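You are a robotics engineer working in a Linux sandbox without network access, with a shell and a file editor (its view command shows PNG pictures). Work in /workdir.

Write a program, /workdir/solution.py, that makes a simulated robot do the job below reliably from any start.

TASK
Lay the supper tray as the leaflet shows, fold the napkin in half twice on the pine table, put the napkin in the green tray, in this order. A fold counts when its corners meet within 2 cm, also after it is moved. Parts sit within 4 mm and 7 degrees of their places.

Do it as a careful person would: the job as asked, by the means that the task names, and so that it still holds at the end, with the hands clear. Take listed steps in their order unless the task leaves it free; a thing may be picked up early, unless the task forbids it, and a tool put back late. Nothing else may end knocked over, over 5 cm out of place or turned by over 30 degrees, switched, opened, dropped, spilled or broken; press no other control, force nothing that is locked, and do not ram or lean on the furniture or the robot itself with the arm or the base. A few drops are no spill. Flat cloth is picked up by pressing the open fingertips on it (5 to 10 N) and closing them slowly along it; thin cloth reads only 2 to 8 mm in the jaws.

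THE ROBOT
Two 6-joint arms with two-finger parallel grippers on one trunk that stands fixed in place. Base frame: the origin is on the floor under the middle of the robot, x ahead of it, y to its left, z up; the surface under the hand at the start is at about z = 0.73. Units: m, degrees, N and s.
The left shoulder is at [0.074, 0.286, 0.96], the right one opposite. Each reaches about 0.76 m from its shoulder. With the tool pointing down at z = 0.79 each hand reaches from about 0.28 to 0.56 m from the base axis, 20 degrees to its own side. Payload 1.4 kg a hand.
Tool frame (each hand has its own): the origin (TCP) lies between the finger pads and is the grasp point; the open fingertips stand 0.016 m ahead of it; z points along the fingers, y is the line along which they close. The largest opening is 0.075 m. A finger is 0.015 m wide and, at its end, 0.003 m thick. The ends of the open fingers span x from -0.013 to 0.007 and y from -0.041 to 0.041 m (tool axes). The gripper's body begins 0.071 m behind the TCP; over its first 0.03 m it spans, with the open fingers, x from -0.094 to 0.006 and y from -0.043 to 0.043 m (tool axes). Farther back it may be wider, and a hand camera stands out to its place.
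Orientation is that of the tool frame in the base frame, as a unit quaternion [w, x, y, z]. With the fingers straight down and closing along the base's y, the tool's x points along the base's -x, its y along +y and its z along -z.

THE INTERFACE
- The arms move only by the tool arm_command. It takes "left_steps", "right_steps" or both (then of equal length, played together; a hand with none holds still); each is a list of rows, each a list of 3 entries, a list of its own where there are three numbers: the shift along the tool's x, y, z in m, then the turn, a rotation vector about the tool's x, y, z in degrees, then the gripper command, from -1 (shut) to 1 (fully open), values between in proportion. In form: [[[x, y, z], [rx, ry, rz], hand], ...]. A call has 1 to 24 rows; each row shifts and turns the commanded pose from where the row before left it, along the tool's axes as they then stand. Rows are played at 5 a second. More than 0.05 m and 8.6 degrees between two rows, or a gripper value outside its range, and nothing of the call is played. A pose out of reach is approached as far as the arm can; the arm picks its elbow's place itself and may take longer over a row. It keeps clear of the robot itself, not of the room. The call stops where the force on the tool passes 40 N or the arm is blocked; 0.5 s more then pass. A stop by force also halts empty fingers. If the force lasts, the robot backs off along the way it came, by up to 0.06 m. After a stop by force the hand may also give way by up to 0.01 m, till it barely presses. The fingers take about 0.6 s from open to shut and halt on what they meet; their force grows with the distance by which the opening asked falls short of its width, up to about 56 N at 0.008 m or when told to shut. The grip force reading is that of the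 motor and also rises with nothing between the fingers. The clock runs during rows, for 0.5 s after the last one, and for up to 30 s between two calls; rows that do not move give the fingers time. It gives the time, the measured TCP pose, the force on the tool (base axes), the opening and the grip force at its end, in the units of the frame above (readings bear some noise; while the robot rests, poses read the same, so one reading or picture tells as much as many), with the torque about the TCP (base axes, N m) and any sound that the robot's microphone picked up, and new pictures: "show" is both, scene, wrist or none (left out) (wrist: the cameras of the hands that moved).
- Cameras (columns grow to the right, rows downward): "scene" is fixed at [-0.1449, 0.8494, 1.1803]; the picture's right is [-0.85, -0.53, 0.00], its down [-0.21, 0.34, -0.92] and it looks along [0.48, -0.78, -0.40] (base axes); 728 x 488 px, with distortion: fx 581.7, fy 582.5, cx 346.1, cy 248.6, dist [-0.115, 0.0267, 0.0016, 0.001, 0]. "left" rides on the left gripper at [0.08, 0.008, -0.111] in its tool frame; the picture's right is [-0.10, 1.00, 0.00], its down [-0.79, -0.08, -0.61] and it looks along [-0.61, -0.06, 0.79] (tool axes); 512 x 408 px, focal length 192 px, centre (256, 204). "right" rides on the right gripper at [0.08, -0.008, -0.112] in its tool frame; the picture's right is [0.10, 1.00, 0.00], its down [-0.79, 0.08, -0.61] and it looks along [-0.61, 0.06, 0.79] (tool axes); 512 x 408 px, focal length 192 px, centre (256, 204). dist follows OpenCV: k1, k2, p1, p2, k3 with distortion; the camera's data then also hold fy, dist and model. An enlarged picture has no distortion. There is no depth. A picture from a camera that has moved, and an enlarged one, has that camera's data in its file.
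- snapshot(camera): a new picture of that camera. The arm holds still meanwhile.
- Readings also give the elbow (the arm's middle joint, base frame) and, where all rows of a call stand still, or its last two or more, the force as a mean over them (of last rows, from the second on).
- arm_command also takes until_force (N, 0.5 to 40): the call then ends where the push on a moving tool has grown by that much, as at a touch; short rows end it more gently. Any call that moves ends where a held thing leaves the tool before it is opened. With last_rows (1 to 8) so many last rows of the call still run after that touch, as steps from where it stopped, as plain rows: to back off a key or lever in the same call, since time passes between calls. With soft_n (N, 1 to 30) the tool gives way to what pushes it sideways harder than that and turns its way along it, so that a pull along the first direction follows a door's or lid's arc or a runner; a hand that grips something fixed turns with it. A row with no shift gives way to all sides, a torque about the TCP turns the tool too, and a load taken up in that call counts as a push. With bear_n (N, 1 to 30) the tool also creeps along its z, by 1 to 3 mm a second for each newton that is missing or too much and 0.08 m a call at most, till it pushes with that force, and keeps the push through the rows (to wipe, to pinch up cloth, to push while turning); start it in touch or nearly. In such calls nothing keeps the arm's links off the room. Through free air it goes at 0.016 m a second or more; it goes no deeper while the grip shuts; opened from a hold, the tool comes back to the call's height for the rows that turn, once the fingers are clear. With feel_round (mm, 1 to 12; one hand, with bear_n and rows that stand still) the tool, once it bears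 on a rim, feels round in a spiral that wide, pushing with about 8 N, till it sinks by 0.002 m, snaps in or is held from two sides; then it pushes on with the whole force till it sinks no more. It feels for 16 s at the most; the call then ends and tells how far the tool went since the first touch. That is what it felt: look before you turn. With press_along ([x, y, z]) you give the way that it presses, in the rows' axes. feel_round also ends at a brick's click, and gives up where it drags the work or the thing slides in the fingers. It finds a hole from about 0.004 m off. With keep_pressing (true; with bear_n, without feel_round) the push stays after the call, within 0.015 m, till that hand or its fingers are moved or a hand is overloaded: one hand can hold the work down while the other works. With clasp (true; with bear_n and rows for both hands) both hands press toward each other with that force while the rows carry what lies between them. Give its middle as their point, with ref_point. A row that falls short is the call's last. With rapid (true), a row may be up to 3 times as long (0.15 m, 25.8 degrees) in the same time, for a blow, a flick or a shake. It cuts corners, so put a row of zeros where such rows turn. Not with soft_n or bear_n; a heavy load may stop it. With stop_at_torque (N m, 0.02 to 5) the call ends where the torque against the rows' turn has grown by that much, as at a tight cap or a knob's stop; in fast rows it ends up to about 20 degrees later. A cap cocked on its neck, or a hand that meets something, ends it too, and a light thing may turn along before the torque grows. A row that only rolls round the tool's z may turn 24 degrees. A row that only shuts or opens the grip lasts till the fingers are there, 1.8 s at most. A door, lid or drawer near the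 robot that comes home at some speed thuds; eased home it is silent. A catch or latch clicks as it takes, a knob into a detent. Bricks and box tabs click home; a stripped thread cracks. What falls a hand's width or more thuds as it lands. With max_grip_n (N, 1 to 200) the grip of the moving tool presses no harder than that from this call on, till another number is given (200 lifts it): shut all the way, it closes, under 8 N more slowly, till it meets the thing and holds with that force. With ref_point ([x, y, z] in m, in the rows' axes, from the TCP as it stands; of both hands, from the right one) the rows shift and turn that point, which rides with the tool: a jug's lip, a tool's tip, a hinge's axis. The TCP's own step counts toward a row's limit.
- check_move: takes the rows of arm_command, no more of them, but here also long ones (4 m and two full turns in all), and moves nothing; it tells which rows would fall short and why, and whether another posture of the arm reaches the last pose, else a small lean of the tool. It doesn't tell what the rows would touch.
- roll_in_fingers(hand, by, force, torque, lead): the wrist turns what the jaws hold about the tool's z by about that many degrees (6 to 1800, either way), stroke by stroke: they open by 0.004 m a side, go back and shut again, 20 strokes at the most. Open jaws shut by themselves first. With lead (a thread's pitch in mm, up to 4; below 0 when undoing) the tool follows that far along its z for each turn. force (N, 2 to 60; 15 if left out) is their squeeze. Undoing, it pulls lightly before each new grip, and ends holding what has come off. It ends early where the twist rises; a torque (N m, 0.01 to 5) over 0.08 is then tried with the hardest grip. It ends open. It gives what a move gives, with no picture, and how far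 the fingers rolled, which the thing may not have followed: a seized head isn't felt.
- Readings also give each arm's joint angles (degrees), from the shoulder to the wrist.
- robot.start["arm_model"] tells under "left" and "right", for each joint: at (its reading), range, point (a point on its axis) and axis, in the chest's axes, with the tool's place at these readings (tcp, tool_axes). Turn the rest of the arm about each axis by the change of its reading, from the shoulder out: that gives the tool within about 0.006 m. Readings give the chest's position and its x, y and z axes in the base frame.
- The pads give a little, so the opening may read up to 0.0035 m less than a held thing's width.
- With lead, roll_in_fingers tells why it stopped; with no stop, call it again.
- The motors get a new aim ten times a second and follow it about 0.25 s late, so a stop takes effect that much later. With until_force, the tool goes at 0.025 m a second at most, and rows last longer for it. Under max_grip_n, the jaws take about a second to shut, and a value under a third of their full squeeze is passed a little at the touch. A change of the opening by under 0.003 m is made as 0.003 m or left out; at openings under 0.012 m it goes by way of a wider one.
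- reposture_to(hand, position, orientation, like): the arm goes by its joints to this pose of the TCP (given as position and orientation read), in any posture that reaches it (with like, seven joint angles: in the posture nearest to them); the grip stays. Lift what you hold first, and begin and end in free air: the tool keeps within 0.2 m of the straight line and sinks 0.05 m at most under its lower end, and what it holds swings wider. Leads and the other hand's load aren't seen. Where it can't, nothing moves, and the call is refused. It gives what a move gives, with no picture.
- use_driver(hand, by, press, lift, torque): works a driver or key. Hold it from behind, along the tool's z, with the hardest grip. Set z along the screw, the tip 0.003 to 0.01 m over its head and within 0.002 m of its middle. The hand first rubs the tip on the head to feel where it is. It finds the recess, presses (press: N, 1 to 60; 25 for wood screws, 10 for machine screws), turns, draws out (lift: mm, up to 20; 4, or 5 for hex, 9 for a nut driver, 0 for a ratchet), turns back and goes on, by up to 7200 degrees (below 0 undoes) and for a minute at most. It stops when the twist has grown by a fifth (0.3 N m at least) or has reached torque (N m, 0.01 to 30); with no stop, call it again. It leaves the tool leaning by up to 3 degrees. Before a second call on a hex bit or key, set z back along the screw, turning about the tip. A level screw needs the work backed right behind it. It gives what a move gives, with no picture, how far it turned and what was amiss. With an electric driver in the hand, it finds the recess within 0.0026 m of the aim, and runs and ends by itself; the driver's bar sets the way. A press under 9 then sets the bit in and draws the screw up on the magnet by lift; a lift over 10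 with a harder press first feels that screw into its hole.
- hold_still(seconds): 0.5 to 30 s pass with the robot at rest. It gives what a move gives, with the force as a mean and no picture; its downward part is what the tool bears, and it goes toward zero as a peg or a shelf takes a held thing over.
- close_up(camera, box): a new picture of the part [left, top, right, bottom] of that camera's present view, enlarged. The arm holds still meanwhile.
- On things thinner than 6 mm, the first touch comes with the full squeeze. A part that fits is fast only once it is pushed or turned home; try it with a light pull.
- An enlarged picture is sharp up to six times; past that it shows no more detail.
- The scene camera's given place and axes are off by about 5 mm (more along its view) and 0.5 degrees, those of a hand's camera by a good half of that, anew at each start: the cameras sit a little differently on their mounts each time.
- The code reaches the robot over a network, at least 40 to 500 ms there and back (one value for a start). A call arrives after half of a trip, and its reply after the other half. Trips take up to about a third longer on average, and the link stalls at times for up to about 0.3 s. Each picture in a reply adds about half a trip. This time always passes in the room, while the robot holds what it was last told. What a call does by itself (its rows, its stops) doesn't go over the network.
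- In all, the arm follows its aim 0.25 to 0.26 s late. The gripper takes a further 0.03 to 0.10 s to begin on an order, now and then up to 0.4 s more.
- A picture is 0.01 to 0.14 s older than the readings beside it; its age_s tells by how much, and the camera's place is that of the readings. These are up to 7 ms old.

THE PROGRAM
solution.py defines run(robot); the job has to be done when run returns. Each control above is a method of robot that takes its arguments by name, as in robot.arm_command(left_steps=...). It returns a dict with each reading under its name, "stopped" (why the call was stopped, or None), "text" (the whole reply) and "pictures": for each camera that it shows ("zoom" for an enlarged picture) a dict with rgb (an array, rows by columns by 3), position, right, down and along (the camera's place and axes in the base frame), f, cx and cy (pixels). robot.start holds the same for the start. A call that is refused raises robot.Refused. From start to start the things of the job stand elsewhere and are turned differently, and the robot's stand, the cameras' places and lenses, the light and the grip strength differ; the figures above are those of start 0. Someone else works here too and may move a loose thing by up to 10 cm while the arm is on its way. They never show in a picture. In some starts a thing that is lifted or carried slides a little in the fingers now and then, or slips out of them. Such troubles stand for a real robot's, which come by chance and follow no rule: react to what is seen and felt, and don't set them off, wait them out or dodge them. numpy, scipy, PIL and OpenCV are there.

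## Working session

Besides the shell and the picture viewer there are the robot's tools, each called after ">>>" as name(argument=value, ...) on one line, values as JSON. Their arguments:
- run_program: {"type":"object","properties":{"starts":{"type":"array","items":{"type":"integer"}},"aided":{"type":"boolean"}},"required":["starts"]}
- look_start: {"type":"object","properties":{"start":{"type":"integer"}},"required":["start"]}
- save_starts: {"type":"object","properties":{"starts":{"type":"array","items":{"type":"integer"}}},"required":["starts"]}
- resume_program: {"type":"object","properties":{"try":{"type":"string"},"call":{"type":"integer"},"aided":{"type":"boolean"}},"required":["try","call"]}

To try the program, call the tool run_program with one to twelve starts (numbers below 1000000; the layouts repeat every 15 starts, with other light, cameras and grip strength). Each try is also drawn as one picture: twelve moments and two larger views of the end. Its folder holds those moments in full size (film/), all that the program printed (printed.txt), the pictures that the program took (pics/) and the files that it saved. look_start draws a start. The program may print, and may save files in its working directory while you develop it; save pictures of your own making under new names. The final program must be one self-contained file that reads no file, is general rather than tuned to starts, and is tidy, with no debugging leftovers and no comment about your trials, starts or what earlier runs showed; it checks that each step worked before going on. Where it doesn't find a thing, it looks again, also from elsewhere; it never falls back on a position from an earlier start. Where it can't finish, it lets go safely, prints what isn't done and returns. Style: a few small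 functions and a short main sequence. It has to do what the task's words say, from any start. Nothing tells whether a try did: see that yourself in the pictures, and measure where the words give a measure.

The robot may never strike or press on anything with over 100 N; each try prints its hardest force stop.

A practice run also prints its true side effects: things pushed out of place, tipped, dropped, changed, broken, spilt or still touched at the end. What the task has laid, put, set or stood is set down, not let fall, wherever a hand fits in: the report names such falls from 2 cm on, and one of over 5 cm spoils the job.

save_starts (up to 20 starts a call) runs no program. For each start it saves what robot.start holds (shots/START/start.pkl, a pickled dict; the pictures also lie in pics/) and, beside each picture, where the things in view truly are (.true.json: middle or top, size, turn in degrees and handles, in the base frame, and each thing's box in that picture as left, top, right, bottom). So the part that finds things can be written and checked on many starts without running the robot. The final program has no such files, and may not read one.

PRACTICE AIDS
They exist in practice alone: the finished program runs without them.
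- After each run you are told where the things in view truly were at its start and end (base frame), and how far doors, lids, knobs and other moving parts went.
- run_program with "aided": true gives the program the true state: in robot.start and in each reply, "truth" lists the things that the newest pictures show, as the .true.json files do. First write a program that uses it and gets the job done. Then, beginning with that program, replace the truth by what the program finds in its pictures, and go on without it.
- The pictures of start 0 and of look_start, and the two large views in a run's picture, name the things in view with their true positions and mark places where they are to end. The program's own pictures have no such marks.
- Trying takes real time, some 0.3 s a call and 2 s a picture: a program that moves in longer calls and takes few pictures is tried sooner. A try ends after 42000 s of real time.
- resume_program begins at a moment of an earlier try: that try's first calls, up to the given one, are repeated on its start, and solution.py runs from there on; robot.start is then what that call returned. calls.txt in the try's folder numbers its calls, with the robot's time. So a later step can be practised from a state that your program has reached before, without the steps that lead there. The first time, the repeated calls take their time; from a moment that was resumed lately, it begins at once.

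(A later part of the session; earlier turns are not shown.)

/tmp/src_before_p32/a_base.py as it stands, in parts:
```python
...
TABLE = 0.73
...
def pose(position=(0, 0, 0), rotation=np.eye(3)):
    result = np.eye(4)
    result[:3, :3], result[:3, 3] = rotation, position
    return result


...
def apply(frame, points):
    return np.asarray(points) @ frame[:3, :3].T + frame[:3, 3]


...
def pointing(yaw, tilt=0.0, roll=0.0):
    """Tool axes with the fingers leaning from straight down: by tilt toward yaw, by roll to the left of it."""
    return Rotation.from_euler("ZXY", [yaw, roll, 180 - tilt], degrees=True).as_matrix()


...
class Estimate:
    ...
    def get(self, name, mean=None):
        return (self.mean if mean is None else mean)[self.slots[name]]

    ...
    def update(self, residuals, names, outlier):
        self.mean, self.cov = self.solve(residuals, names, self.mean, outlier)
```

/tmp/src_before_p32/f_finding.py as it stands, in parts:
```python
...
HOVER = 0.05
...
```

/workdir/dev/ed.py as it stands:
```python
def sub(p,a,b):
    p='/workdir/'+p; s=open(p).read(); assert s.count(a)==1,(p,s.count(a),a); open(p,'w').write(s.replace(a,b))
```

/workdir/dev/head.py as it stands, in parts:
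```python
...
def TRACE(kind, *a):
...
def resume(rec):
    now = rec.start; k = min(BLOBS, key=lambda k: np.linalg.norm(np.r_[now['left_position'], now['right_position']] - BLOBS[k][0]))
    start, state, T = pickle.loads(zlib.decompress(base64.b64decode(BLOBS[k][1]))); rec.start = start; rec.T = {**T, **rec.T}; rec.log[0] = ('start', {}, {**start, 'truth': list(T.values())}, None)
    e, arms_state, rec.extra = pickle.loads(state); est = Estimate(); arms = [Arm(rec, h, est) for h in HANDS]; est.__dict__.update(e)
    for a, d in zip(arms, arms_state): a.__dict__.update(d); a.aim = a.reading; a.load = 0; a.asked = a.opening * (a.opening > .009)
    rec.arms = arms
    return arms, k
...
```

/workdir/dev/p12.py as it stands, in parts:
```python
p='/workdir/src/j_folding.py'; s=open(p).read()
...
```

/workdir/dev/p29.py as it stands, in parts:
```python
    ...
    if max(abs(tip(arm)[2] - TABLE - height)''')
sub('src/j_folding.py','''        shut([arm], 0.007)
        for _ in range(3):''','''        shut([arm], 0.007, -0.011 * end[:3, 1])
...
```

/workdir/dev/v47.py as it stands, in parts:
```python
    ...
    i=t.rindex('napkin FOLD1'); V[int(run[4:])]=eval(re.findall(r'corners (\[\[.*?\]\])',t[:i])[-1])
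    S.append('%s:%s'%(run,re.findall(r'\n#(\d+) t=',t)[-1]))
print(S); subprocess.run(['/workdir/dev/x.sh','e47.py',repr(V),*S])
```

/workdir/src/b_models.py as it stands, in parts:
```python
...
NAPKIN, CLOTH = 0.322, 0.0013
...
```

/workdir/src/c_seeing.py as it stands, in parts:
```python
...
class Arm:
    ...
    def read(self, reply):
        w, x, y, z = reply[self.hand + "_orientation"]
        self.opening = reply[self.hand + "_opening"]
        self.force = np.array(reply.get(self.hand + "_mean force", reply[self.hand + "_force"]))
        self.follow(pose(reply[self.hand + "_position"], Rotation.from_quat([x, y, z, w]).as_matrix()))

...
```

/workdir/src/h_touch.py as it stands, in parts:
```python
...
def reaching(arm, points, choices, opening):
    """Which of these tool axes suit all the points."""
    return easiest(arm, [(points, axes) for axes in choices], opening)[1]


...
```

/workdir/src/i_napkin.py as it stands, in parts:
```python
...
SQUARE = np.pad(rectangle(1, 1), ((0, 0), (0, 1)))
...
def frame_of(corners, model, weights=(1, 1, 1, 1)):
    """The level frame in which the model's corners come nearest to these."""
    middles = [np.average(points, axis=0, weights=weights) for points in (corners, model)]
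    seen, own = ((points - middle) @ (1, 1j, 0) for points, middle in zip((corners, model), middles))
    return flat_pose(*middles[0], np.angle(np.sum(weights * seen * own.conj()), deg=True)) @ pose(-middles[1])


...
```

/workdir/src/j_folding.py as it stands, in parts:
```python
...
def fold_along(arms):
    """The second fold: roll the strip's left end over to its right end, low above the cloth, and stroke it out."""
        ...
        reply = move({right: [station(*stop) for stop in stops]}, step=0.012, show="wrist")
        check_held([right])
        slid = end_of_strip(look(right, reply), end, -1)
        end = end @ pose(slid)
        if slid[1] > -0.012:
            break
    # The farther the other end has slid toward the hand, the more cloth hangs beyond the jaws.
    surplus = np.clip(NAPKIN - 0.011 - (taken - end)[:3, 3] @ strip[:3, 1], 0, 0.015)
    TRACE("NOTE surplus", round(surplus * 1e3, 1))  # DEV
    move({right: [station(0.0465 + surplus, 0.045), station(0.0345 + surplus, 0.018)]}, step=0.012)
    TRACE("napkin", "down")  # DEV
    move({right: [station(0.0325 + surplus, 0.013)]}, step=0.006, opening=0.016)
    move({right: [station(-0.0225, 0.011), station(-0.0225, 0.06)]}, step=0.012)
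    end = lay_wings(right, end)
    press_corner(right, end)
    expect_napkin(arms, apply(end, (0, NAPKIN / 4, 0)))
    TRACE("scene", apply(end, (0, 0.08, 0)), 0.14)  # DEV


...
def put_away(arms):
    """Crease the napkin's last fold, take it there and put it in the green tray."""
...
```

```bash
cd /workdir; cat src/g_laying.py src/d_moving.py
```

```text
# ---------------------------------------------------------------- laying the tray

def holds(name):
    """Ways to hold a thing, as the tilt and the tool's pose in the thing's frame."""
    if name in STICKS:
        return [(tilt, tips_at(np.array([0, -0.017, -0.002]), pointing(90, tilt))) for tilt in (0, -10, 10)]
    vessel, tilts = VESSELS[name], (0, 10, 20, 30, 35, 40, 45, 50)
    if 2 * vessel.radius < WIDE:
        # A tall one can also be taken at arm's length, with the very fingertips.
        grips = [(tilt, 0) for tilt in tilts] + [(55, 0.006), (60, 0.006), (60, 0.011)] * (vessel.height > 0.05)
        return [(tilt, pose((-0.002 - back, 0, 0.7 * vessel.height + 0.006 + 0.45 * back), pointing(0, tilt)))
                for tilt, back in grips]
    return [(tilt, tips_at(np.array([0.0002 * tilt - 0.005, side * (vessel.radius - 0.005), vessel.height - 0.015]),
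                           pointing(0, tilt, -11 * side))) for side in (1, -1) for tilt in tilts]


def plan_grip(arm, name, opening):
    """The tool's poses, in the thing's frame, to take it where it is and to put it on its place."""
    estimate, plans = arm.estimate, []
    # A vessel may be turned about its upright; a chopstick rolls about its length to suit the jaws.
    angles = np.arange(-135, 136, 15) if name in VESSELS else np.arange(0, 41, 5)
    spins = [pose(rotation=turn(np.radians(angle) * np.eye(3)[2 if name in VESSELS else 1])) for angle in angles]
    # Righting a thing that leans makes the hand lean instead.
    upright = level(estimate.where(name))
    ends = upright, place_of(estimate, name) @ np.linalg.inv(estimate.where(name)) @ upright
    hands = hand_points(opening), hand_points(OPENINGS[name][2])

    def cost(tool, hand):
        gap = clearance(estimate, apply(tool, hand), name)
        room = min(arm.room(tool), arm.room(shifted(tool, HOVER * UP))) if gap > 0.003 else -1
        return 0.01 / min(gap, 0.02) + 8 / min(room, 35) if room > 2 else np.inf

    @functools.cache
    def free(end, spin, hold):
        tool = ends[end] @ spins[spin] @ holds(name)[hold][1]
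        return allowed(arm, [shifted(tool, (-0.003, 0, HOVER)), tool], opening)

    turning = np.abs(np.subtract.outer(angles, angles)) / 300 if name in VESSELS else np.add.outer(angles, angles) / 30
    for k, (tilt, hold) in enumerate(holds(name)):
        costs = np.add.outer(*([cost(end @ spin @ hold, hand) for spin in spins] for end, hand in zip(ends, hands)))
        plans += [(costs[i, j] + turning[i, j] + abs(tilt) / 50, i, j, k)
                  for i, j in np.argwhere(np.isfinite(costs)) if abs(angles[i] - angles[j]) < 170]
    for _, i, j, k in sorted(plans):
        if free(0, i, k) and free(1, j, k):
            TRACE("plan", name, round(_, 2), "tilt", holds(name)[k][0], "spins", angles[i], angles[j])  # DEV
            return spins[i] @ holds(name)[k][1], spins[j] @ holds(name)[k][1]
    raise Failed(f"the {name} can't be reached")


def pick_up(arm, name, hold, opening):
    """Close in on a thing, looking once more just before the fingers reach it, and take it; the hold it got."""
    estimate = arm.estimate

    def above(height):
        return shifted(level(estimate.where(name)) @ hold, height * UP)

    travel(arm, above(HOVER), opening)
    look(arm)
    for heights in ([0.03], [0.012, 0.0]):
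        if not measure(arm, name, level(estimate.where(name)), 0.55):    # part of a rim may not stand out
            raise Failed(f"the {name} is no longer there")
        for height in heights:
            steer({arm: above(height)})
    TRACE("picture", arm, name)  # DEV
    if np.linalg.norm(difference(arm.tool(), above(0))[:3]) > 0.006:
        raise Failed(f"the fingers did not get round the {name}")
    grip([arm], 0.0, 4, max_grip_n=30)
    if not holding(arm):
        raise Failed(f"the fingers missed the {name}")
    # The shutting jaws bring the thing to their middle.
    aside = np.linalg.inv(arm.tool())[1] @ above(0)[:, 3]
    return np.linalg.inv(estimate.where(name)) @ arm.tool() @ pose((0, aside, 0))


def set_down(arm, name, hold, nudge):
    """Carry a thing to its place, see how it lies in the fingers, and lower it till it all but touches."""
    estimate = arm.estimate
    points = np.r_[hand_points(arm.opening), apply(np.linalg.inv(hold), BODIES[name])]
    # A vessel rises on its way, so that it clears the tray's rim even if it hangs low in the fingers.
    end = shifted(place_of(estimate, name) @ hold, 0.012 * (name in VESSELS) * UP)
    path = plan_way(arm, arm.tool(), end, points, (0.026, 0.045, 0.08), name)
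    move({arm: path[:1]}, step=0.008)
    move({arm: path[1:]}, step=0.02)
    for heights in [[0.02, 0.015]] + 3 * [[0.011, 0.007, 0.003, 0]]:
        view = look(arm)
        if not holding(arm):
            raise Failed(f"the {name} slipped out of the fingers")
        if "tray" not in view.trays and find_tray(view, "tray", False):
            return set_down(arm, name, hold, nudge)
        if measure(arm, name, arm.tool() @ np.linalg.inv(hold)):
            hold = np.linalg.inv(estimate.where(name)) @ arm.tool()
        TRACE("error", arm, name)  # DEV
        for height in heights:
            target = place_of(estimate, name) @ pose((0, nudge, height)) @ hold
            steer({arm: target})
        # A vessel that stays high stands on its ring instead of in it.
        if not height and (name in STICKS or (arm.tool() - target)[2, 3] < 0.0027):
            break
    TRACE("picture", arm, name)  # DEV
    grip([arm], max(OPENINGS[name][2], arm.opening + 0.0033), 2)
    steer({arm: shifted(arm.tool(), HOVER * UP)})


def let_go(arm):
    """Lower what the hand holds till it touches down, open the fingers and raise the hand."""
    if holding(arm):
        for _ in range(3):
            grip([arm], 0.0, 20, bear_n=3)
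        grip([arm], min(WIDE, arm.opening + 0.012), 2)
    if arm.tool()[2, 3] < CLEAR:
        play({arm: [(shifted(arm.aim, height * UP), arm.asked) for height in np.linspace(0.01, 0.06, 6)]})


def offset_of(estimate, name):
    return np.linalg.inv(place_of(estimate, name)) @ estimate.where(name)


def in_place(estimate, name, within, across=1.0):
    """Whether a thing sits on its place; of a chopstick's offset across its length only that share counts."""
    off = offset_of(estimate, name)
    TRACE("off", name, np.round(off[:3, 3] * 1e3, 1), round(lean_of(off), 1))  # DEV
    if name in VESSELS:    # a vessel that stands level near its ring stands in it
        return np.linalg.norm(off[:3, 3]) < 0.005 and lean_of(off) < 3.5
    return np.hypot(across * off[0, 3], off[1, 3]) < within and abs(yaw_of(off[:3, 0])) < 4


def lay(arm, name, seen=False, nudge=0.0):
    """Put a thing on its place, aiming to the left by the nudge, and try again till it is seen to sit there."""
    estimate = arm.estimate
    for tries in range(7):
        if not seen:
            search(arm, [name])
        if in_place(estimate, name, min(0.003 + 0.0003 * tries, 0.004)):
            return
        beside = name in STICKS and np.linalg.norm(offset_of(estimate, name)[:3, 3]) < 0.04
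        opening = OPENINGS[name][2 if beside else 0]
        try:
            grip([arm], opening, 2)    # how near the hand may come to the robot's body depends on it
            take, put = plan_grip(arm, name, opening)
            set_down(arm, name, put @ np.linalg.inv(take) @ pick_up(arm, name, take, opening), nudge)
            look(arm)
            seen = measure(arm, name, place_of(estimate, name))
        except Failed as trouble:
            print(f"Trying the {name} again: {trouble}")
            let_go(arm)
            seen = False
    raise Failed(f"the {name} is not in its place")


def square_sticks(arm, seen):
    """Close the jaws loosely round both chopsticks, as laying the second one pushes the first aside."""
    middle = np.mean([place_of(arm.estimate, name) for name in STICKS], axis=0)
    first, second = (offset_of(arm.estimate, name)[0, 3] * seen for name in STICKS)
    apart = min(abs(0.011 + second - first), 0.011)
    ahead = 0.0006 - np.clip((first + second) / 4, -0.0012, 0.0012)    # so that a pair that lies aside is pushed back
    grip([arm], 0.034, 2)
    for roll in range(0, 26, 5):
        target = middle @ tips_at(np.array([ahead, -0.005, -0.004 - 0.00015 * roll]), pointing(90, 0, roll))
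        if allowed(arm, [shifted(target, (-0.003, 0, HOVER)), target], arm.asked):
            travel(arm, shifted(target, 0.03 * UP), arm.asked)
            look(arm)
            for height in (0.012, 0.005, 0, 0, 0):
                steer({arm: shifted(target, height * UP)})
                aside = abs(difference(arm.tool(), target)[:3] @ middle[:3, 0])
                if not height and aside < 0.001:
                    break
            TRACE("NOTE squeeze", round(apart * 1e3, 1), round(aside * 1e3, 1))  # DEV
            grip([arm], apart + 0.0076 + aside, 3)
            TRACE("tips", arm)  # DEV
            grip([arm], 0.03, 2)
            return steer({arm: shifted(target, HOVER * UP)})


def misplaced(arm, within):
    """Look over the tray: the things that are not in their places."""
    estimate = arm.estimate
    travel(arm, estimate.where("tray") @ lookout(0.012, -0.007, 0.18, 25, 0), WIDE)
    look(arm)
    for name in [name for name in PLACES if not measure(arm, name, place_of(estimate, name))]:
        search(arm, [name])
    return [name for name in PLACES if not in_place(estimate, name, within)]


# ---------------------------------------------------------------- moving

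PLAY = np.radians(0.45)    # how far a joint at rest may lag behind its command


def row(begin, end, opening):
    step = np.linalg.inv(begin) @ end
    return [step[:3, 3].tolist(), np.degrees(turn_of(step[:3, :3])).tolist(),
            float(np.clip(2 * opening / WIDE - 1, -1, 1))]


def allowed(arm, path, opening):
    """Whether the arm can pass through these poses, with a little to spare toward the robot's body."""
    if min(map(arm.room, path)) < 1:
        return False
    readings = [arm.aim] + [arm.reading_for(shifted(target, (-0.005, 0, 0))) for target in path]
    steps = [row(a, b, opening) for a, b in zip(readings, readings[1:])]
    return "fall short" not in arm.robot.check_move(**{arm.hand + "_steps": steps})["text"]


def play(rows, show="none", **options):
    """Send each arm's rows of (reading, opening); the reply to the last call."""
    count = max(map(len, rows.values()))
    for first in range(0, count, 24):
        steps, before = {}, {arm: (arm.aim, arm.asked) for arm in rows}
        for arm, own in rows.items():
            for reading, arm.asked in own[first:first + 24]:
                reading = arm.drawn_in(reading)
                steps.setdefault(arm.hand + "_steps", []).append(row(arm.aim, reading, arm.asked))
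                arm.aim = reading
        try:
            reply = arm.robot.arm_command(**steps, show=show if first + 24 >= count else "none", **options)
        except arm.robot.Refused as refusal:
            for arm in rows:
                arm.aim, arm.asked = before[arm]
            raise Failed(f"a move was refused: {refusal}") from None
        reply["stopped"] = reply["stopped"] or next((key for key in reply if "out of reach" in key), None)
        for arm in rows:
            arm.read(reply)
            jacobian = arm.chain.forward(arm.joints)[1]
            lag = np.clip(np.linalg.pinv(jacobian) @ difference(arm.reading, arm.aim), -PLAY, PLAY)
            if reply["stopped"]:
                arm.aim, arm.load = arm.reading, 0.0
            elif not arm.load:
                arm.aim = advanced(arm.reading, jacobian @ lag)
        if reply["stopped"]:
            break
    return reply


def move(paths, step=0.03, opening=None, **options):
    """Lead each arm through its poses, the arms in step with each other; the opening is for the last leg."""
    rows, stations = {arm: [(arm.aim, None)] for arm in paths}, list(zip(*paths.values()))
    for targets in stations:
        for arm, target in zip(paths, targets):
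            arm.check_reach(target)
        legs = {arm: (rows[arm][-1][0], difference(rows[arm][-1][0], arm.reading_for(target)))
                for arm, target in zip(paths, targets)}
        count = 1 + int(max(max(np.linalg.norm(way[:3]) / step, np.linalg.norm(way[3:]) / 0.14)
                            for _, way in legs.values()))
        for arm, (begin, way) in legs.items():
            jaws = opening if opening is not None and targets is stations[-1] else arm.asked
            rows[arm] += [(advanced(begin, way * (i + 1) / count), jaws) for i in range(count)]
    settling = 3 if "show" in options else 0    # a picture is older than its readings
    reply = play({arm: own[1:] + settling * own[-1:] for arm, own in rows.items()}, **options)
    if reply["stopped"] and "until_force" not in options:
        raise Failed(f"a move was stopped: {reply['stopped']}")
    return reply


def grip(arms, opening, count=1, **options):
    return play({arm: [(arm.aim, value) for value in np.linspace(arm.asked, opening, count + 1)[1:]]
                 for arm in arms}, **options)


def holding(arm):
    return arm.asked < 0.001 < arm.opening


def steer(targets):
    """A short move, reckoned from where the hands have got to, which makes up for the joints' friction."""
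    errors = {arm: difference(arm.tool(), target) for arm, target in targets.items()}
    count = 1 + int(max(np.linalg.norm(error * [1, 1, 1, 0.1, 0.1, 0.1]) for error in errors.values()) / 0.007)
    reply = play({arm: [(advanced(arm.aim, error * (i + 1) / count), arm.asked) for i in range(count)]
                  for arm, error in errors.items()})
    TRACE("steer", *[np.round(difference(t, a.tool())[:3] * 1e3, 1) for a, t in targets.items()])  # DEV
    if reply["stopped"]:
        raise Failed(f"a move was stopped: {reply['stopped']}")


def glance(arm, around=None):
    """A new picture from this hand: all of its view, or enlarged to just hold the points."""
    if around is None:
        return View(arm, arm.robot.snapshot(camera=arm.hand)["pictures"][arm.hand])
    lens = arm.robot.start["pictures"][arm.hand]
    size = np.array(lens["rgb"].shape[1::-1])
    local = apply(np.linalg.inv(arm.tool() @ arm.camera_in_tool()), around)
    pixels = lens["f"] * local[:, :2] / np.maximum(local[:, 2:], 1e-3) + [lens["cx"], lens["cy"]]
    low = np.clip(pixels.min(axis=0), 0, size - 64)
    box = np.r_[low, np.clip(pixels.max(axis=0), low + 64, size)]
    return View(arm, arm.robot.close_up(camera=arm.hand, box=[int(v) for v in box])["pictures"]["zoom"])
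```

```bash
cd /workdir/dev; python3 t166.py 122 125 126 127; python3 t138.py 122 125; cat head.py | head -120
```

```text
18
        top x  y | c3-c0 x y | c2-c1 x y
FOLD2 [ 0.2 -4.3 -5.3  7.9 -2.7  9.3] sd [3.5 3.7 2.7 2.8 3.2 2.9]
creased [ 2.5  0.5 -5.3  8.5 -2.1  9.9] sd [3.6 2.6 2.5 2.6 3.6 3.4]
held [ 2.5  1.2 -5.3  8.5 -1.8  9.9] sd [3.9 2.8 2.7 2.4 3.8 3.4]
end [ 1.8  3.9 -6.   8.5 -2.1  8.8] sd [3.3 2.2 2.5 1.8 3.7 3.3]
d crease [ 0.9  5.7 -0.1  0.1  0.9  0.5] sd [1.5 3.3 0.7 0.5 1.7 2.4]
d grip [0.  0.7 0.  0.1 0.4 0.5] sd [0.5 1.1 0.6 0.6 0.6 0.8]
d carry [-0.3  1.7 -0.6 -0.7 -0.2 -1. ] sd [1.2 1.5 1.6 2.2 1.  1. ]
tz [26.2 23.8] [3.6 3.7]
crease slide ~ 1,oF2,tz [2.83, -0.66, -0.26] 2.005598329075688
122_654 L9 D [20.4 21.  22.6] F2 [-7.8 -4.2 -7.9 12.6 -6.5  9.3] end [-7.   2.9 -8.2 10.9 -4.2 10.9] z 12.0
122_667 L7 D [15.7 14.6 19.2] F2 [ 6.1 -3.1 -2.4  9.5 -1.1 11.3] end [ 6.6  4.9 -2.7 12.1  2.3 14. ] z 3.0
126_347 L2 D [21.5 21.2 19.3] F2 [ 0.2 -9.1 -7.8 13.7 -4.2  9.4] end [ 3.3  5.8 -9.4 10.6  0.9 16. ] z 3.0
122_647 L2  F2 15 end 12 c0 (  8  -7) c1 (  7 -14) c2 (  2  -2) slide  5 sur 0.0 2.9@6.2
122_649 L4  F2 11 end 12 c0 (  7  -6) c1 (  3 -11) c2 (  1  -1) slide 12 sur 0.0 2.2@5.0
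122_650 L5  F2 14 end 17 c0 (  4  -8) c1 (  5 -10) c2 (  8   4) slide 12 sur 0.0 2.6@4.5
122_652 L7  F2 10 end 14 c0 (  5  -7) c1 (  4  -8) c2 (  2   2) slide 10 sur 0.0 3.1@5.0
122_653 L8  F2  9 end 13 c0 (  0  -9) c1 (  3  -8) c2 (  3  -3) slide  5 sur 0.0 8.6@6.8 2.2@6.5
122_654 L9  F2 20 end 23 c0 (  8 -13) c1 ( -1 -15) c2 ( -7  -6) slide 11 sur 0.0 7.7@4.7 3.3@5.0
122_655 L10 F2 38 end 45 c0 ( -2 -19) c1 ( -2 -19) c2 (-33 -19) slide 17 sur 0.0 2.0@4.9 2.0@5.8
122_658 L13 F2 22 end 24 c0 (  3 -10) c1 ( -4 -18) c2 (-17 -14) slide 10 sur 0.0 2.4@7.6
122_662 L2  F2 15 end 11 c0 (  5  -6) c1 (  4 -14) c2 (  1  -5) slide  6 sur 0.0 2.4@6.5
122_664 L4  F2 15 end 16 c0 (  7  -8) c1 (  3 -14) c2 (  8  -1) slide 14 sur 0.0 1.8@5.0 2.4@6.6
122_667 L7  F2 16 end 19 c0 (  2 -10) c1 (  8 -14) c2 (  7  -2) slide  8 sur 0.0 2.6@6.0
125_677 L2  F2 29 end 24 c0 (  1 -17) c1 ( -3  -6) c2 (-21   1) slide  9 sur 0.0 1.9@6.6 1.9@7.5
125_680 L5  F2 10 end 17 c0 ( -1  -7) c1 (  6  -5) c2 (  5   0) slide 10 sur 0.0 2.7@7.8
125_686 L11 F2 15 end 15 c0 (  6  -8) c1 ( 12  -9) c2 (  8   3) slide  7 sur 0.0 3.2@7.1
12 [  4.6  -8.1   4.2 -11.6   1.7  -2.2] [3.  1.9 3.8 3.6 6.9 4.6]


# ================================================================ dev harness
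import sys, pickle, time, traceback, base64, zlib
np.set_printoptions(linewidth=200, suppress=True, precision=4)
A = np.array
class Rec:
    def __init__(s, robot):
        s.r = robot; s.start = robot.start; s.Refused = robot.Refused; s.log = [('start', {}, robot.start, None)]; s.last = dict(robot.start); s.arms = []; s.T = {}; s.note(robot.start); s.extra = {}; s.t0 = time.time()
    def note(s, r):
        st = [t for t in r.get('truth') or [] if t['name'] == 'long chopstick']
        if st: s.T['sticks'] = st
        for t in r.get('truth') or []: s.T[t['name']] = t
    def state(s):
        if not s.arms: return None
        e = s.arms[0].estimate
        return pickle.dumps((e.__dict__, [{k: v for k, v in a.__dict__.items() if k not in ('robot', 'estimate', 'chain')} for a in s.arms], s.extra))
    def __getattr__(s, n):
        def f(**k):
            st = s.state()
            if time.time() - s.t0 > 2700: raise RuntimeError('wall time')
            try: r = getattr(s.r, n)(**k)
            except s.Refused: print('REFUSED', n, k); s.log.append((n, k, {'pictures': {}}, st)); raise
            s.last.update(r); s.note(r)
            q = dict(r); q['pictures'] = {c: {**p, 'rgb': cv2.imencode('.jpg', p['rgb'], [cv2.IMWRITE_JPEG_QUALITY, 94, cv2.IMWRITE_JPEG_SAMPLING_FACTOR, cv2.IMWRITE_JPEG_SAMPLING_FACTOR_444])[1].ravel()} for c, p in (r.get('pictures') or {}).items()}
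            s.log.append((n, k, q, st))
            o = {a: b for a, b in k.items() if not a.endswith('_steps') and b != 'none'}
            if 't' in r and n != 'snapshot':
                print('#%d t=%.1f' % (len(s.log) - 1, r['t']), o or '', r.get('stopped') or '', *['%s%d %s F%s o=%.1f g=%.0f' % (h[0], len(k[h + '_steps']), np.round(r[h + '_position'], 3), r[h + '_force'], r[h + '_opening'] * 1e3, r[h + '_grip_force']) for h in HANDS if h + '_steps' in k])
            elif n == 'check_move': 'fall short' in r['text'] and print('#%d' % (len(s.log) - 1), r['text'][:110])
            else: print('#%d' % (len(s.log) - 1), n, o)
            return r
        return f
REC = [None]
def TRACE(kind, *a):
    if kind == 'fit':
        view, name, mean, points, pixels, found, matched, res = a
        d = difference(view.arm.tool(), view.arm.tool(mean=mean)); e = view.arm.estimate
        print('   fit', view.arm.hand[0], name, len(found), int(found.sum()), int(matched), round(float(np.median(abs(res))), 2), 'arm', np.round(d[:3] * 1e3, 1), np.round(np.degrees(d[3:]), 1), 'at', np.round(e.get(name, mean)[:3], 4), np.round(np.degrees(e.get(name, mean)[3:]), 1))
    elif kind == 'final':
        for n in PLACES: print('FINAL', end=''); TRACE('error', a[0], n)
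        print()
    elif kind == 'picture0': a[0].robot.snapshot(camera=a[0].hand)
    elif kind == 'why': traceback.print_exc(file=sys.stdout)
    elif kind == 'arms': REC[0].arms = a[0]
    elif kind == 'picture': a[0].robot.snapshot(camera=a[0].hand); TRACE('error', *a)
    elif kind == 'error':
        arm, n = a; e = arm.estimate; T = REC[0].T
        if 'supper tray' not in T: return
        tr = T['supper tray']; W = np.linalg.inv(flat_pose(*tr['centre'][:2], TABLE, tr['yaw'] + 90)); L = np.linalg.inv(e.where('tray')) @ e.where(n)
        h = VESSELS[n].height / 2 if n in VESSELS else 0; c = apply(L, [0, 0, h])
        t = T[n] if n in VESSELS else min(T['sticks'], key=lambda t: np.linalg.norm(apply(W, t['centre']) - c))
        print('   ERR', n, 'est-true', np.round((c - apply(W, t['centre'])) * 1e3, 1), 'true-place', np.round((apply(W, t['centre']) - PLACES[n] - UP * h) * 1e3, 1), 'tilt', round(lean_of(L), 1), t.get('tilt'), 'yaw', round(yaw_of(L[:3, 0]), 1), t.get('yaw'))
    elif kind == 'drift': print('   drift', a[0], *['%s%s' % ((d[:3] * 1e3).round(1), np.degrees(d[3:]).round(1)) for d in (difference(g, m.tool()) for m, g in a[1].items())])
    elif kind == 'tips': a[0].robot.close_up(camera=a[0].hand, box=[126, 70, 386, 278])
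    elif kind == 'napkin':
        t = REC[0].T.get('napkin')
        if t: print('  napkin', a[0], t['own_corners'], t['top_z'], t['lies_open'])
    elif kind == 'corners':
        t = REC[0].T.get('napkin'); print('   corners', (a[0][:, :2] * 1e3).round().astype(int).tolist(), *[(np.array(x) * 1).tolist() for x in a[1:]])
        if t: print('  napkin seen', t['own_corners'], t['top_z'], t['lies_open'])
    elif kind == 'caught':
        T = REC[0].T
        if 'napkin' in T: g = T['green tray']; print('   NOTE caught', np.round(apply(np.linalg.inv(flat_pose(*g['centre'][:2], TABLE, g['yaw'] + 90)), T['napkin']['own_corners'][2]) * 1e3), g['centre'], g['yaw'], g.get('tilt'))
    elif kind == 'scene': scene_zoom(*a)
    elif kind == 'truth':
        for n in a:
            t = REC[0].T.get(n)
            for t in (t if isinstance(t, list) else [t] if t else []): print('   TRUTH', n, {k: v for k, v in t.items() if k not in ('name', 'box', 'size', 'corners')})
    else: print('  ', kind, *a)
def scene_zoom(p, w):
    r = REC[0]; c = r.start['pictures']['scene']; d = A(p) - c['position']
    x, y = d @ c['right'] / (d @ c['along']), d @ c['down'] / (d @ c['along']); s = 1 + c['dist'][0] * (x * x + y * y)
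    u = A([c['f'] * x * s + c['cx'], c['f'] * y * s + c['cy']]); h = w * c['f'] / np.linalg.norm(d); H, W = c['rgb'].shape[:2]
    try: r.close_up(camera='scene', box=[int(max(0, u[0] - h)), int(max(0, u[1] - h * .67)), int(min(W, u[0] + h)), int(min(H, u[1] + h * .67))])
    except r.Refused as e: print(e)
def resume(rec):
    now = rec.start; k = min(BLOBS, key=lambda k: np.linalg.norm(np.r_[now['left_position'], now['right_position']] - BLOBS[k][0]))
    start, state, T = pickle.loads(zlib.decompress(base64.b64decode(BLOBS[k][1]))); rec.start = start; rec.T = {**T, **rec.T}; rec.log[0] = ('start', {}, {**start, 'truth': list(T.values())}, None)
    e, arms_state, rec.extra = pickle.loads(state); est = Estimate(); arms = [Arm(rec, h, est) for h in HANDS]; est.__dict__.update(e)
    for a, d in zip(arms, arms_state): a.__dict__.update(d); a.aim = a.reading; a.load = 0; a.asked = a.opening * (a.opening > .009)
    rec.arms = arms
    return arms, k
_run = globals().get('run')
def run(robot):
    sys.stdout = open('out.txt', 'w', buffering=1)
    rec = REC[0] = Rec(robot); t0 = time.time(); c0 = time.process_time()
    try: (globals().get('main') or _run)(rec)
    except Exception: traceback.print_exc(file=sys.stdout)
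    finally: pickle.dump(rec.log, open('log.pkl', 'wb')); print('wall', time.time() - t0, 'cpu', time.process_time() - c0)
```

```bash
cd /workdir; ls runs | tail -40 | tr '\n' ' '; ls runs/128_start696; cat runs/128_start696/out.txt 2>/dev/null | head -30; cat dev/res.py
```

```text
123_start459 123_start649 123_start654 123_start655 123_start662 123_start670 124_start675 124_start676 124_start677 124_start678 124_start679 124_start680 124_start681 124_start682 124_start683 124_start684 124_start685 124_start686 125_start677 125_start680 125_start686 126_start347 126_start422 126_start647 126_start677 127_start422 127_start647 127_start677 128_start687 128_start688 128_start689 128_start690 128_start691 128_start692 128_start693 128_start694 128_start695 128_start696 128_start697 128_start698 calls.txt
film
film.png
pics
printed.txt
solution.py
import glob,re,sys,itertools,numpy as np
for f in sorted(glob.glob('/workdir/runs/%s_start*/out.txt'%sys.argv[1])):
    t=open(f,errors='ignore').read(); s=int(f.split('start')[1].split('/')[0]); o=[]
    for k in ('FOLD1','FOLD2','TRAY'):
        m=re.findall(r'napkin %s (\[\[.*\]\])'%k,t)
        if m:
            c=np.array(eval(m[-1]))*1e3
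            o.append('%s %.0f'%(k,max(np.linalg.norm(c[i]-c[j]) for i,j in ([(0,3),(1,2)] if k=='FOLD1' else itertools.combinations(range(4),2)))))
    P=[np.hypot(*list(map(float,m.split()))[:2]) for m in re.findall(r'FINAL.*true-place \[(.*?)\]',t)[-5:]]
    print(s,'L%d'%(s%15),'parts %.1f'%max(P or [-1]),*o,'held',re.findall(r'HELD \[([\d.]+)\]',t),'surplus',re.findall(r'surplus (\S+)',t),'|',*[l[:60] for l in t.splitlines() if l.startswith(('Trying','Not done','Traceback'))])
```

```bash
cd /workdir/dev; cat v45.py; echo -----; cat e45.py; echo ----; cat ed.py; grep -n "napkin\|NOTE end\|surplus" ../runs/125_start686/out.txt | tail -32 | cut -c1-220
```

```text
"""V for e45 from RUN_START:CALL"""
import sys,re
V={}
for a in sys.argv[1:]:
    run,call=a.split(':'); t=open('/workdir/runs/%s/out.txt'%run.replace('_','_start')).read(); t=t[:t.index('\n#%s '%call)]
    i=t.rindex('napkin FOLD1'); c=eval(re.findall(r'corners (\[\[.*?\]\])',t[:i])[-1]); e=[(int(x),int(y)) for x,y in re.findall(r'NOTE end (-?\d+) (-?\d+)\n',t[i:])]
    V[int(run[4:])]=(c,(e[0][0],sum(y for x,y in e)))
print(V)
-----
def main(r):
    arms, k = resume(r); left, right = arms; right.asked = 0.0
    corners = np.c_[A(V[k][0]) / 1e3, [TABLE] * 4]
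    strip = frame_of(corners, SQUARE * (0.48, 1, 0) * NAPKIN / 2)
    G = globals()
    def scoop(arm, end):
        axes = reaching(arm, [apply(end, (0, -0.02, height)) for height in (0, HOVER)], [end[:3, :3] @ pointing(0, tilt) for tilt in range(20, 36, 2)], 0.052)
        end = end @ pose((*(A(V[k][1]) / 1e3), 0)); TRACE('tips', arm)
        print('   NOTE layer_left', layer_left(arm, end)); TRACE('napkin', 'scooped')
        return axes, end
    old = G['find_folded'], G['crease']
    G.update(find_folded=lambda *a: strip, crease=lambda *a: None, scoop_end=scoop)
    fold_along(arms)
    G.update(find_folded=old[0], crease=old[1])
    edge = find_folded(arms, (0.48, 0.51), 0.05) @ pose(NAPKIN / 4 * LEFT)
    TRACE('napkin', 'FOLD2')
    crease(right, edge, [(x, -0.02) for x in (0.04, -0.04, 0)], 0, 0.014)
    TRACE('napkin', 'creased')
----
def sub(p,a,b):
    p='/workdir/'+p; s=open(p).read(); assert s.count(a)==1,(p,s.count(a),a); open(p,'w').write(s.replace(a,b))
250:  napkin seen [[0.608, -0.129, 0.731], [0.627, 0.193, 0.731], [0.305, 0.218, 0.731], [0.286, -0.104, 0.731]] 0.733 1.0
269:  napkin seen [[0.62, -0.121, 0.731], [0.624, 0.2, 0.731], [0.302, 0.21, 0.731], [0.299, -0.112, 0.731]] 0.733 1.0
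464:  napkin seen [[0.62, -0.121, 0.731], [0.624, 0.2, 0.731], [0.302, 0.21, 0.731], [0.299, -0.112, 0.731]] 0.733 1.0
480:  napkin gathered [[0.604, -0.123, 0.731], [0.608, 0.201, 0.731], [0.313, 0.209, 0.731], [0.313, -0.115, 0.731]] 0.746 0.95
487:  napkin pinched [[0.599, -0.123, 0.731], [0.604, 0.2, 0.731], [0.319, 0.209, 0.731], [0.317, -0.113, 0.731]] 0.748 0.9
517:  napkin seen [[0.55, -0.302, 0.732], [0.548, 0.021, 0.731], [0.541, 0.026, 0.732], [0.545, -0.295, 0.731]] 0.743 0.52
518:  napkin FOLD1 [[0.55, -0.302, 0.732], [0.548, 0.021, 0.731], [0.541, 0.026, 0.732], [0.545, -0.295, 0.731]] 0.743 0.52
523:   NOTE ends [-139.    5.]
564:  napkin pressed [[0.55, -0.302, 0.732], [0.545, 0.022, 0.732], [0.541, 0.026, 0.732], [0.545, -0.295, 0.731]] 0.742 0.52
567:   NOTE end -4 -2
583:  napkin scooped [[0.551, -0.294, 0.732], [0.531, 0.026, 0.731], [0.523, 0.029, 0.731], [0.545, -0.289, 0.731]] 0.752 0.49
591:   NOTE end 1 7
592:   NOTE surplus 0.0
596:  napkin down [[0.55, -0.298, 0.731], [0.535, -0.21, 0.756], [0.527, -0.211, 0.747], [0.544, -0.289, 0.731]] 0.771 0.26
604:   NOTE ends [ -8. 161.]
606:  napkin wings [[0.55, -0.298, 0.731], [0.556, -0.299, 0.733], [0.553, -0.286, 0.735], [0.544, -0.289, 0.731]] 0.754 0.27
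623:  napkin seen [[0.55, -0.298, 0.731], [0.556, -0.299, 0.733], [0.552, -0.287, 0.734], [0.544, -0.29, 0.731]] 0.753 0.27
624:  napkin FOLD2 [[0.55, -0.298, 0.731], [0.556, -0.299, 0.733], [0.552, -0.287, 0.734], [0.544, -0.29, 0.731]] 0.753 0.27
627:   NOTE ends [-159.    3.]
658:  napkin creased [[0.551, -0.291, 0.731], [0.557, -0.285, 0.732], [0.553, -0.272, 0.734], [0.545, -0.283, 0.731]] 0.75 0.27
664:   NOTE ends [-145.   23.]
675:  napkin held [[0.55, -0.297, 0.731], [0.557, -0.29, 0.732], [0.553, -0.278, 0.734], [0.544, -0.289, 0.731]] 0.75 0.27
680:   NOTE ends [-153.   15.]
691:  napkin held [[0.549, -0.3, 0.731], [0.556, -0.294, 0.732], [0.552, -0.282, 0.734], [0.543, -0.292, 0.731]] 0.765 0.26
704:  napkin carried [[0.369, 0.264, 0.736], [0.372, 0.269, 0.737], [0.369, 0.28, 0.739], [0.362, 0.271, 0.736]] 0.774 0.24
717:  napkin TRAY [[0.369, 0.264, 0.736], [0.372, 0.268, 0.737], [0.369, 0.279, 0.739], [0.362, 0.27, 0.736]] 0.754 0.26
```

```bash
cd /workdir/dev; python3 - <<'E'
from ed import sub
sub('src/j_folding.py','''    TRACE("NOTE surplus", round(surplus * 1e3, 1))  # DEV
''','''    TRACE("NOTE surplus", round(surplus * 1e3, 1))  # DEV
    surplus -= globals().get("OVER", 0)  # DEV
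''')
E
cat > e48.py <<'E'
def main(r):
    arms, k = resume(r); left, right = arms; right.asked = 0.0
    corners = np.c_[A(V[k][0]) / 1e3, [TABLE] * 4]
    strip = frame_of(corners, SQUARE * (0.48, 1, 0) * NAPKIN / 2)
    G = globals(); G.update(V.get('G', {}))
    def scoop(arm, end):
        axes = reaching(arm, [apply(end, (0, -0.02, height)) for height in (0, HOVER)], [end[:3, :3] @ pointing(0, tilt) for tilt in range(20, 36, 2)], 0.052)
        end = end @ pose((*(A(V[k][1]) / 1e3), 0)); TRACE('tips', arm); TRACE('napkin', 'pressed'); TRACE('napkin', 'scooped')
        return axes, end
    old = G['find_folded'], G['crease']
    G.update(find_folded=lambda *a: strip, crease=lambda *a: None, scoop_end=scoop)
    fold_along(arms)
    G.update(find_folded=old[0], crease=old[1])
    put_away(arms)
E
cat > v48.py <<'E'
"""v48.py 'dict of globals' RUN_START ...: resume right after the (last) scoop, through put-away"""
import sys,re,subprocess
V={'G':eval(sys.argv[1])};S=[]
for run in sys.argv[2:]:
    t=open('/workdir/runs/%s/out.txt'%run.replace('_','_start')).read(); t=t[:t.rindex('napkin scooped',0,t.index('napkin FOLD2'))]
    i=t.rindex('napkin FOLD1'); c=eval(re.findall(r'corners (\[\[.*?\]\])',t[:i])[-1]); e=[(int(x),int(y)) for x,y in re.findall(r'NOTE end (-?\d+) (-?\d+)\n',t[i:])]
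    V[int(run[4:])]=(c,(e[0][0],sum(y for x,y in e)))
    S.append('%s:%s'%(run,re.findall(r'\n#(\d+) t=',t)[-1]))
print(S); subprocess.run(['/workdir/dev/x.sh','e48.py',repr(V),*S])
E
cat > t167.py <<'E'
"""top pair offsets per stage for given run dirs"""
import glob,re,sys,itertools,numpy as np
np.set_printoptions(linewidth=200,suppress=True,precision=0)
D=lambda q:max(np.linalg.norm(q[i]-q[j]) for i,j in itertools.combinations(range(4),2))
for s in sys.argv[1:]:
  for f in sorted(glob.glob('/workdir/runs/*_start%s/out.txt'%s)):
    run=int(f.split('/')[-2][:3]); t=open(f,errors='ignore').read()
    g=lambda k,t=t:[np.array(eval(x))*1e3 for x in re.findall(r'napkin %s (\[\[.*\]\])'%k,t)]
    if run<120 or not g('TRAY') or not g('pressed'): continue
    a=g('pressed')[0]; b=g('FOLD2')[0]; c=g('creased')[0]; h=g('held')[-1]; q=g('TRAY')[-1]
    y=(a[1]+a[2]-a[0]-a[3])[:2]; y/=np.linalg.norm(y); M=np.array([[y[1],-y[0]],y])
    yaw=np.radians(float(re.findall(r'green tray .* at \[(.*?)\] \[(.*?)\]',t)[-1][1].split()[2])); Mg=np.array([[np.cos(yaw),np.sin(yaw)],[-np.sin(yaw),np.cos(yaw)]])
    top=lambda p,M:((p[1]+p[2]-p[0]-p[3])/2)[:2]@M.T
    print(run,s,'top F2',top(b,M),'creased',top(c,M),'held',top(h,M),'end',top(q,Mg),'| D %.0f %.0f %.1f'%(D(b),D(c),D(q)),'held',re.findall(r'HELD \[([\d.]+)\]',t),'| c1-c0,c2-c0,c3-c0',((q-q[0])[1:,:2]@Mg.T).ravel())
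E
python3 t167.py 686 680 652 667 653 650; python3 v48.py "{'OVER':0.005}" 125_686 125_680 122_652 122_667 122_653 122_650
```

```text
125 686 top F2 [7. 1.] creased [7. 8.] held [8. 8.] end [5. 7.] | D 15 19 15.3 held ['3.2'] | c1-c0,c2-c0,c3-c0 [ 3.  4. -1. 15. -7.  6.]
125 680 top F2 [6. 1.] creased [8. 4.] held [8. 8.] end [8. 9.] | D 10 13 17.5 held ['2.7'] | c1-c0,c2-c0,c3-c0 [ 6.  9.  8. 15. -2.  6.]
122 652 top F2 [1. 0.] creased [1. 2.] held [1. 3.] end [2. 4.] | D 10 12 14.2 held ['3.1'] | c1-c0,c2-c0,c3-c0 [ 0.  3. -1. 14. -4.  8.]
122 667 top F2 [ 6. -3.] creased [6. 3.] held [6. 4.] end [7. 5.] | D 16 15 19.2 held ['2.6'] | c1-c0,c2-c0,c3-c0 [ 4.  4.  6. 18. -3. 12.]
122 653 top F2 [ 3. -1.] creased [4. 1.] held [5. 2.] end [2. 5.] | D 9 10 13.5 held ['8.6', '2.2'] | c1-c0,c2-c0,c3-c0 [ 1.  6.  1. 13. -3.  9.]
122 650 top F2 [5. 1.] creased [4. 3.] held [4. 3.] end [3. 4.] | D 14 15 17.3 held ['2.6'] | c1-c0,c2-c0,c3-c0 [-0.  2.  3. 17. -3. 10.]
2112 lines
['125_686:259', '125_680:243', '122_652:280', '122_667:247', '122_653:267', '122_650:239']
```

>>> resume_program(try="125_start686", call=259, aided=true)

```text
start 686: the program ran to its end; ended at 397 s after 76 calls; force stops 0; side effects: none; picture: runs/129_start686/film.png
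truly, at the start (base frame, m): rice bowl middle [0.57, -0.18, 0.757], turned -69.0 degrees; relish dish middle [0.514, -0.416, 0.743], turned 4.0 degrees; tea cup middle [0.516, -0.33, 0.759], turned -162.0 degrees; long chopstick middle [0.223, 0.01, 0.747], turned 101.0 degrees; long chopstick middle [0.26, 0.017, 0.747], turned 101.0 degrees; napkin middle [0.452, 0.048, 0.73], its own corners [[0.608, -0.129, 0.731], [0.627, 0.193, 0.731], [0.305, 0.218, 0.731], [0.286, -0.104, 0.731]], 100% lying open; pine table top [0.548, -0.01, 0.73], turned 90.0 degrees; basket top [0.296, 0.334, 0.735], turned -92.0 degrees; chopstick stand middle [0.242, 0.013, 0.736], turned -79.0 degrees; supper tray middle [0.283, -0.285, 0.742], turned -90.0 degrees; green tray middle [0.296, 0.334, 0.745], turned -92.0 degrees
truly, at the end (base frame, m): rice bowl middle [0.306, -0.206, 0.762], turned -67.0 degrees; relish dish middle [0.313, -0.303, 0.748], turned -57.0 degrees; tea cup middle [0.312, -0.379, 0.764], turned -167.0 degrees; long chopstick middle [0.223, -0.285, 0.753], turned 90.0 degrees; long chopstick middle [0.232, -0.285, 0.753], turned 90.0 degrees; napkin middle [0.286, 0.33, 0.739], its own corners [[0.365, 0.26, 0.736], [0.371, 0.243, 0.736], [0.372, 0.263, 0.738], [0.357, 0.27, 0.736]], 28% lying open; pine table top [0.548, -0.01, 0.73], turned 90.0 degrees; basket top [0.296, 0.334, 0.735], turned -92.0 degrees; chopstick stand middle [0.242, 0.013, 0.736], turned -79.0 degrees; green tray middle [0.296, 0.334, 0.745], turned -92.0 degrees; supper tray middle [0.283, -0.285, 0.742], turned -90.0 degrees
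solution.py:446: RuntimeWarning: divide by zero encountered in divide
  gains = GRIPPER_GREY / gripper * gripper[1]
solution.py:446: RuntimeWarning: invalid value encountered in multiply
  gains = GRIPPER_GREY / gripper * gripper[1]
```

>>> resume_program(try="125_start680", call=243, aided=true)

```text
start 680: the program ran to its end; ended at 378 s after 61 calls; force stops 0; side effects: su napkin is still touched; picture: runs/130_start680/film.png
truly, at the start (base frame, m): rice bowl middle [0.551, -0.182, 0.757], turned -3.0 degrees; relish dish middle [0.693, -0.255, 0.743], turned -23.0 degrees; tea cup middle [0.689, -0.398, 0.759], turned 164.0 degrees; long chopstick middle [0.317, 0.026, 0.747], turned 75.0 degrees; long chopstick middle [0.354, 0.016, 0.747], turned 75.0 degrees; napkin middle [0.565, 0.021, 0.73], its own corners [[0.734, -0.143, 0.731], [0.727, 0.179, 0.731], [0.404, 0.177, 0.731], [0.412, -0.144, 0.731]], 100% lying open; pine table top [0.648, -0.01, 0.73], turned 90.0 degrees; basket top [0.406, 0.296, 0.735], turned -75.0 degrees; chopstick stand middle [0.335, 0.021, 0.736], turned -105.0 degrees; supper tray middle [0.383, -0.285, 0.742], turned -90.0 degrees; green tray middle [0.406, 0.296, 0.745], turned -75.0 degrees
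truly, at the end (base frame, m): rice bowl middle [0.406, -0.208, 0.762], turned 1.0 degrees; relish dish middle [0.414, -0.304, 0.748], turned 37.0 degrees; tea cup middle [0.412, -0.379, 0.764], turned 148.0 degrees; long chopstick middle [0.321, -0.285, 0.753], turned 90.0 degrees; long chopstick middle [0.331, -0.286, 0.753], turned 90.0 degrees; napkin middle [0.585, -0.217, 0.734], its own corners [[0.67, -0.273, 0.731], [0.674, -0.286, 0.731], [0.673, -0.283, 0.733], [0.669, -0.267, 0.731]], 27% lying open; pine table top [0.648, -0.01, 0.73], turned 90.0 degrees; basket top [0.406, 0.296, 0.735], turned -75.0 degrees; supper tray middle [0.383, -0.285, 0.742], turned -90.0 degrees; supper tray leaflet middle [0.897, -0.178, 0.863], turned -81.0 degrees; chopstick stand middle [0.335, 0.021, 0.736], turned -105.0 degrees
solution.py:446: RuntimeWarning: divide by zero encountered in divide
  gains = GRIPPER_GREY / gripper * gripper[1]
solution.py:446: RuntimeWarning: invalid value encountered in multiply
  gains = GRIPPER_GREY / gripper * gripper[1]
```

>>> resume_program(try="122_start667", call=247, aided=true)

```text
start 667: the program ran to its end; ended at 440 s after 71 calls; force stops 0; side effects: none; picture: runs/131_start667/film.png
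truly, at the start (base frame, m): rice bowl middle [0.62, -0.2, 0.757], turned -170.0 degrees; relish dish middle [0.544, -0.357, 0.743], turned 109.0 degrees; tea cup middle [0.695, -0.385, 0.759], turned 22.0 degrees; long chopstick middle [0.29, 0.008, 0.747], turned 87.0 degrees; long chopstick middle [0.328, 0.005, 0.747], turned 87.0 degrees; napkin middle [0.507, 0.036, 0.731], its own corners [[0.673, -0.132, 0.731], [0.672, 0.191, 0.731], [0.351, 0.195, 0.735], [0.35, -0.124, 0.731]], 100% lying open; pine table top [0.648, -0.01, 0.73], turned 90.0 degrees; basket top [0.482, 0.301, 0.735], turned -89.0 degrees; chopstick stand middle [0.309, 0.006, 0.736], turned -93.0 degrees; supper tray middle [0.383, -0.285, 0.742], turned -90.0 degrees; green tray middle [0.482, 0.301, 0.745], turned -89.0 degrees
truly, at the end (base frame, m): rice bowl middle [0.406, -0.207, 0.762], turned -169.0 degrees; relish dish middle [0.412, -0.301, 0.748], turned 110.0 degrees; tea cup middle [0.413, -0.377, 0.764], turned 7.0 degrees; long chopstick middle [0.322, -0.285, 0.753], turned 90.0 degrees; long chopstick middle [0.331, -0.285, 0.753], turned 90.0 degrees; napkin middle [0.477, 0.294, 0.738], its own corners [[0.559, 0.219, 0.736], [0.56, 0.22, 0.737], [0.559, 0.228, 0.738], [0.555, 0.226, 0.736]], 26% lying open; pine table top [0.648, -0.01, 0.73], turned 90.0 degrees; basket top [0.482, 0.301, 0.735], turned -89.0 degrees; supper tray middle [0.383, -0.285, 0.742], turned -90.0 degrees; chopstick stand middle [0.309, 0.006, 0.736], turned -93.0 degrees; green tray middle [0.482, 0.301, 0.745], turned -89.0 degrees
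solution.py:446: RuntimeWarning: divide by zero encountered in divide
  gains = GRIPPER_GREY / gripper * gripper[1]
solution.py:446: RuntimeWarning: invalid value encountered in multiply
  gains = GRIPPER_GREY / gripper * gripper[1]
```

```bash
cd /workdir/dev; python3 t167.py 686 680 667
```

```text
125 686 top F2 [7. 1.] creased [7. 8.] held [8. 8.] end [5. 7.] | D 15 19 15.3 held ['3.2'] | c1-c0,c2-c0,c3-c0 [ 3.  4. -1. 15. -7.  6.]
129 686 top F2 [  4. -10.] creased [ 5. -9.] held [  6. -11.] end [ 11. -12.] | D 22 22 30.4 held [] | c1-c0,c2-c0,c3-c0 [  7. -17.   7.   3.  -8.  10.]
125 680 top F2 [6. 1.] creased [8. 4.] held [8. 8.] end [8. 9.] | D 10 13 17.5 held ['2.7'] | c1-c0,c2-c0,c3-c0 [ 6.  9.  8. 15. -2.  6.]
122 667 top F2 [ 6. -3.] creased [6. 3.] held [6. 4.] end [7. 5.] | D 16 15 19.2 held ['2.6'] | c1-c0,c2-c0,c3-c0 [ 4.  4.  6. 18. -3. 12.]
131 667 top F2 [  1. -11.] creased [ 2. -9.] held [ 3. -9.] end [3. 1.] | D 20 18 9.2 held [] | c1-c0,c2-c0,c3-c0 [ 1.  1.  0.  9. -4.  7.]
```

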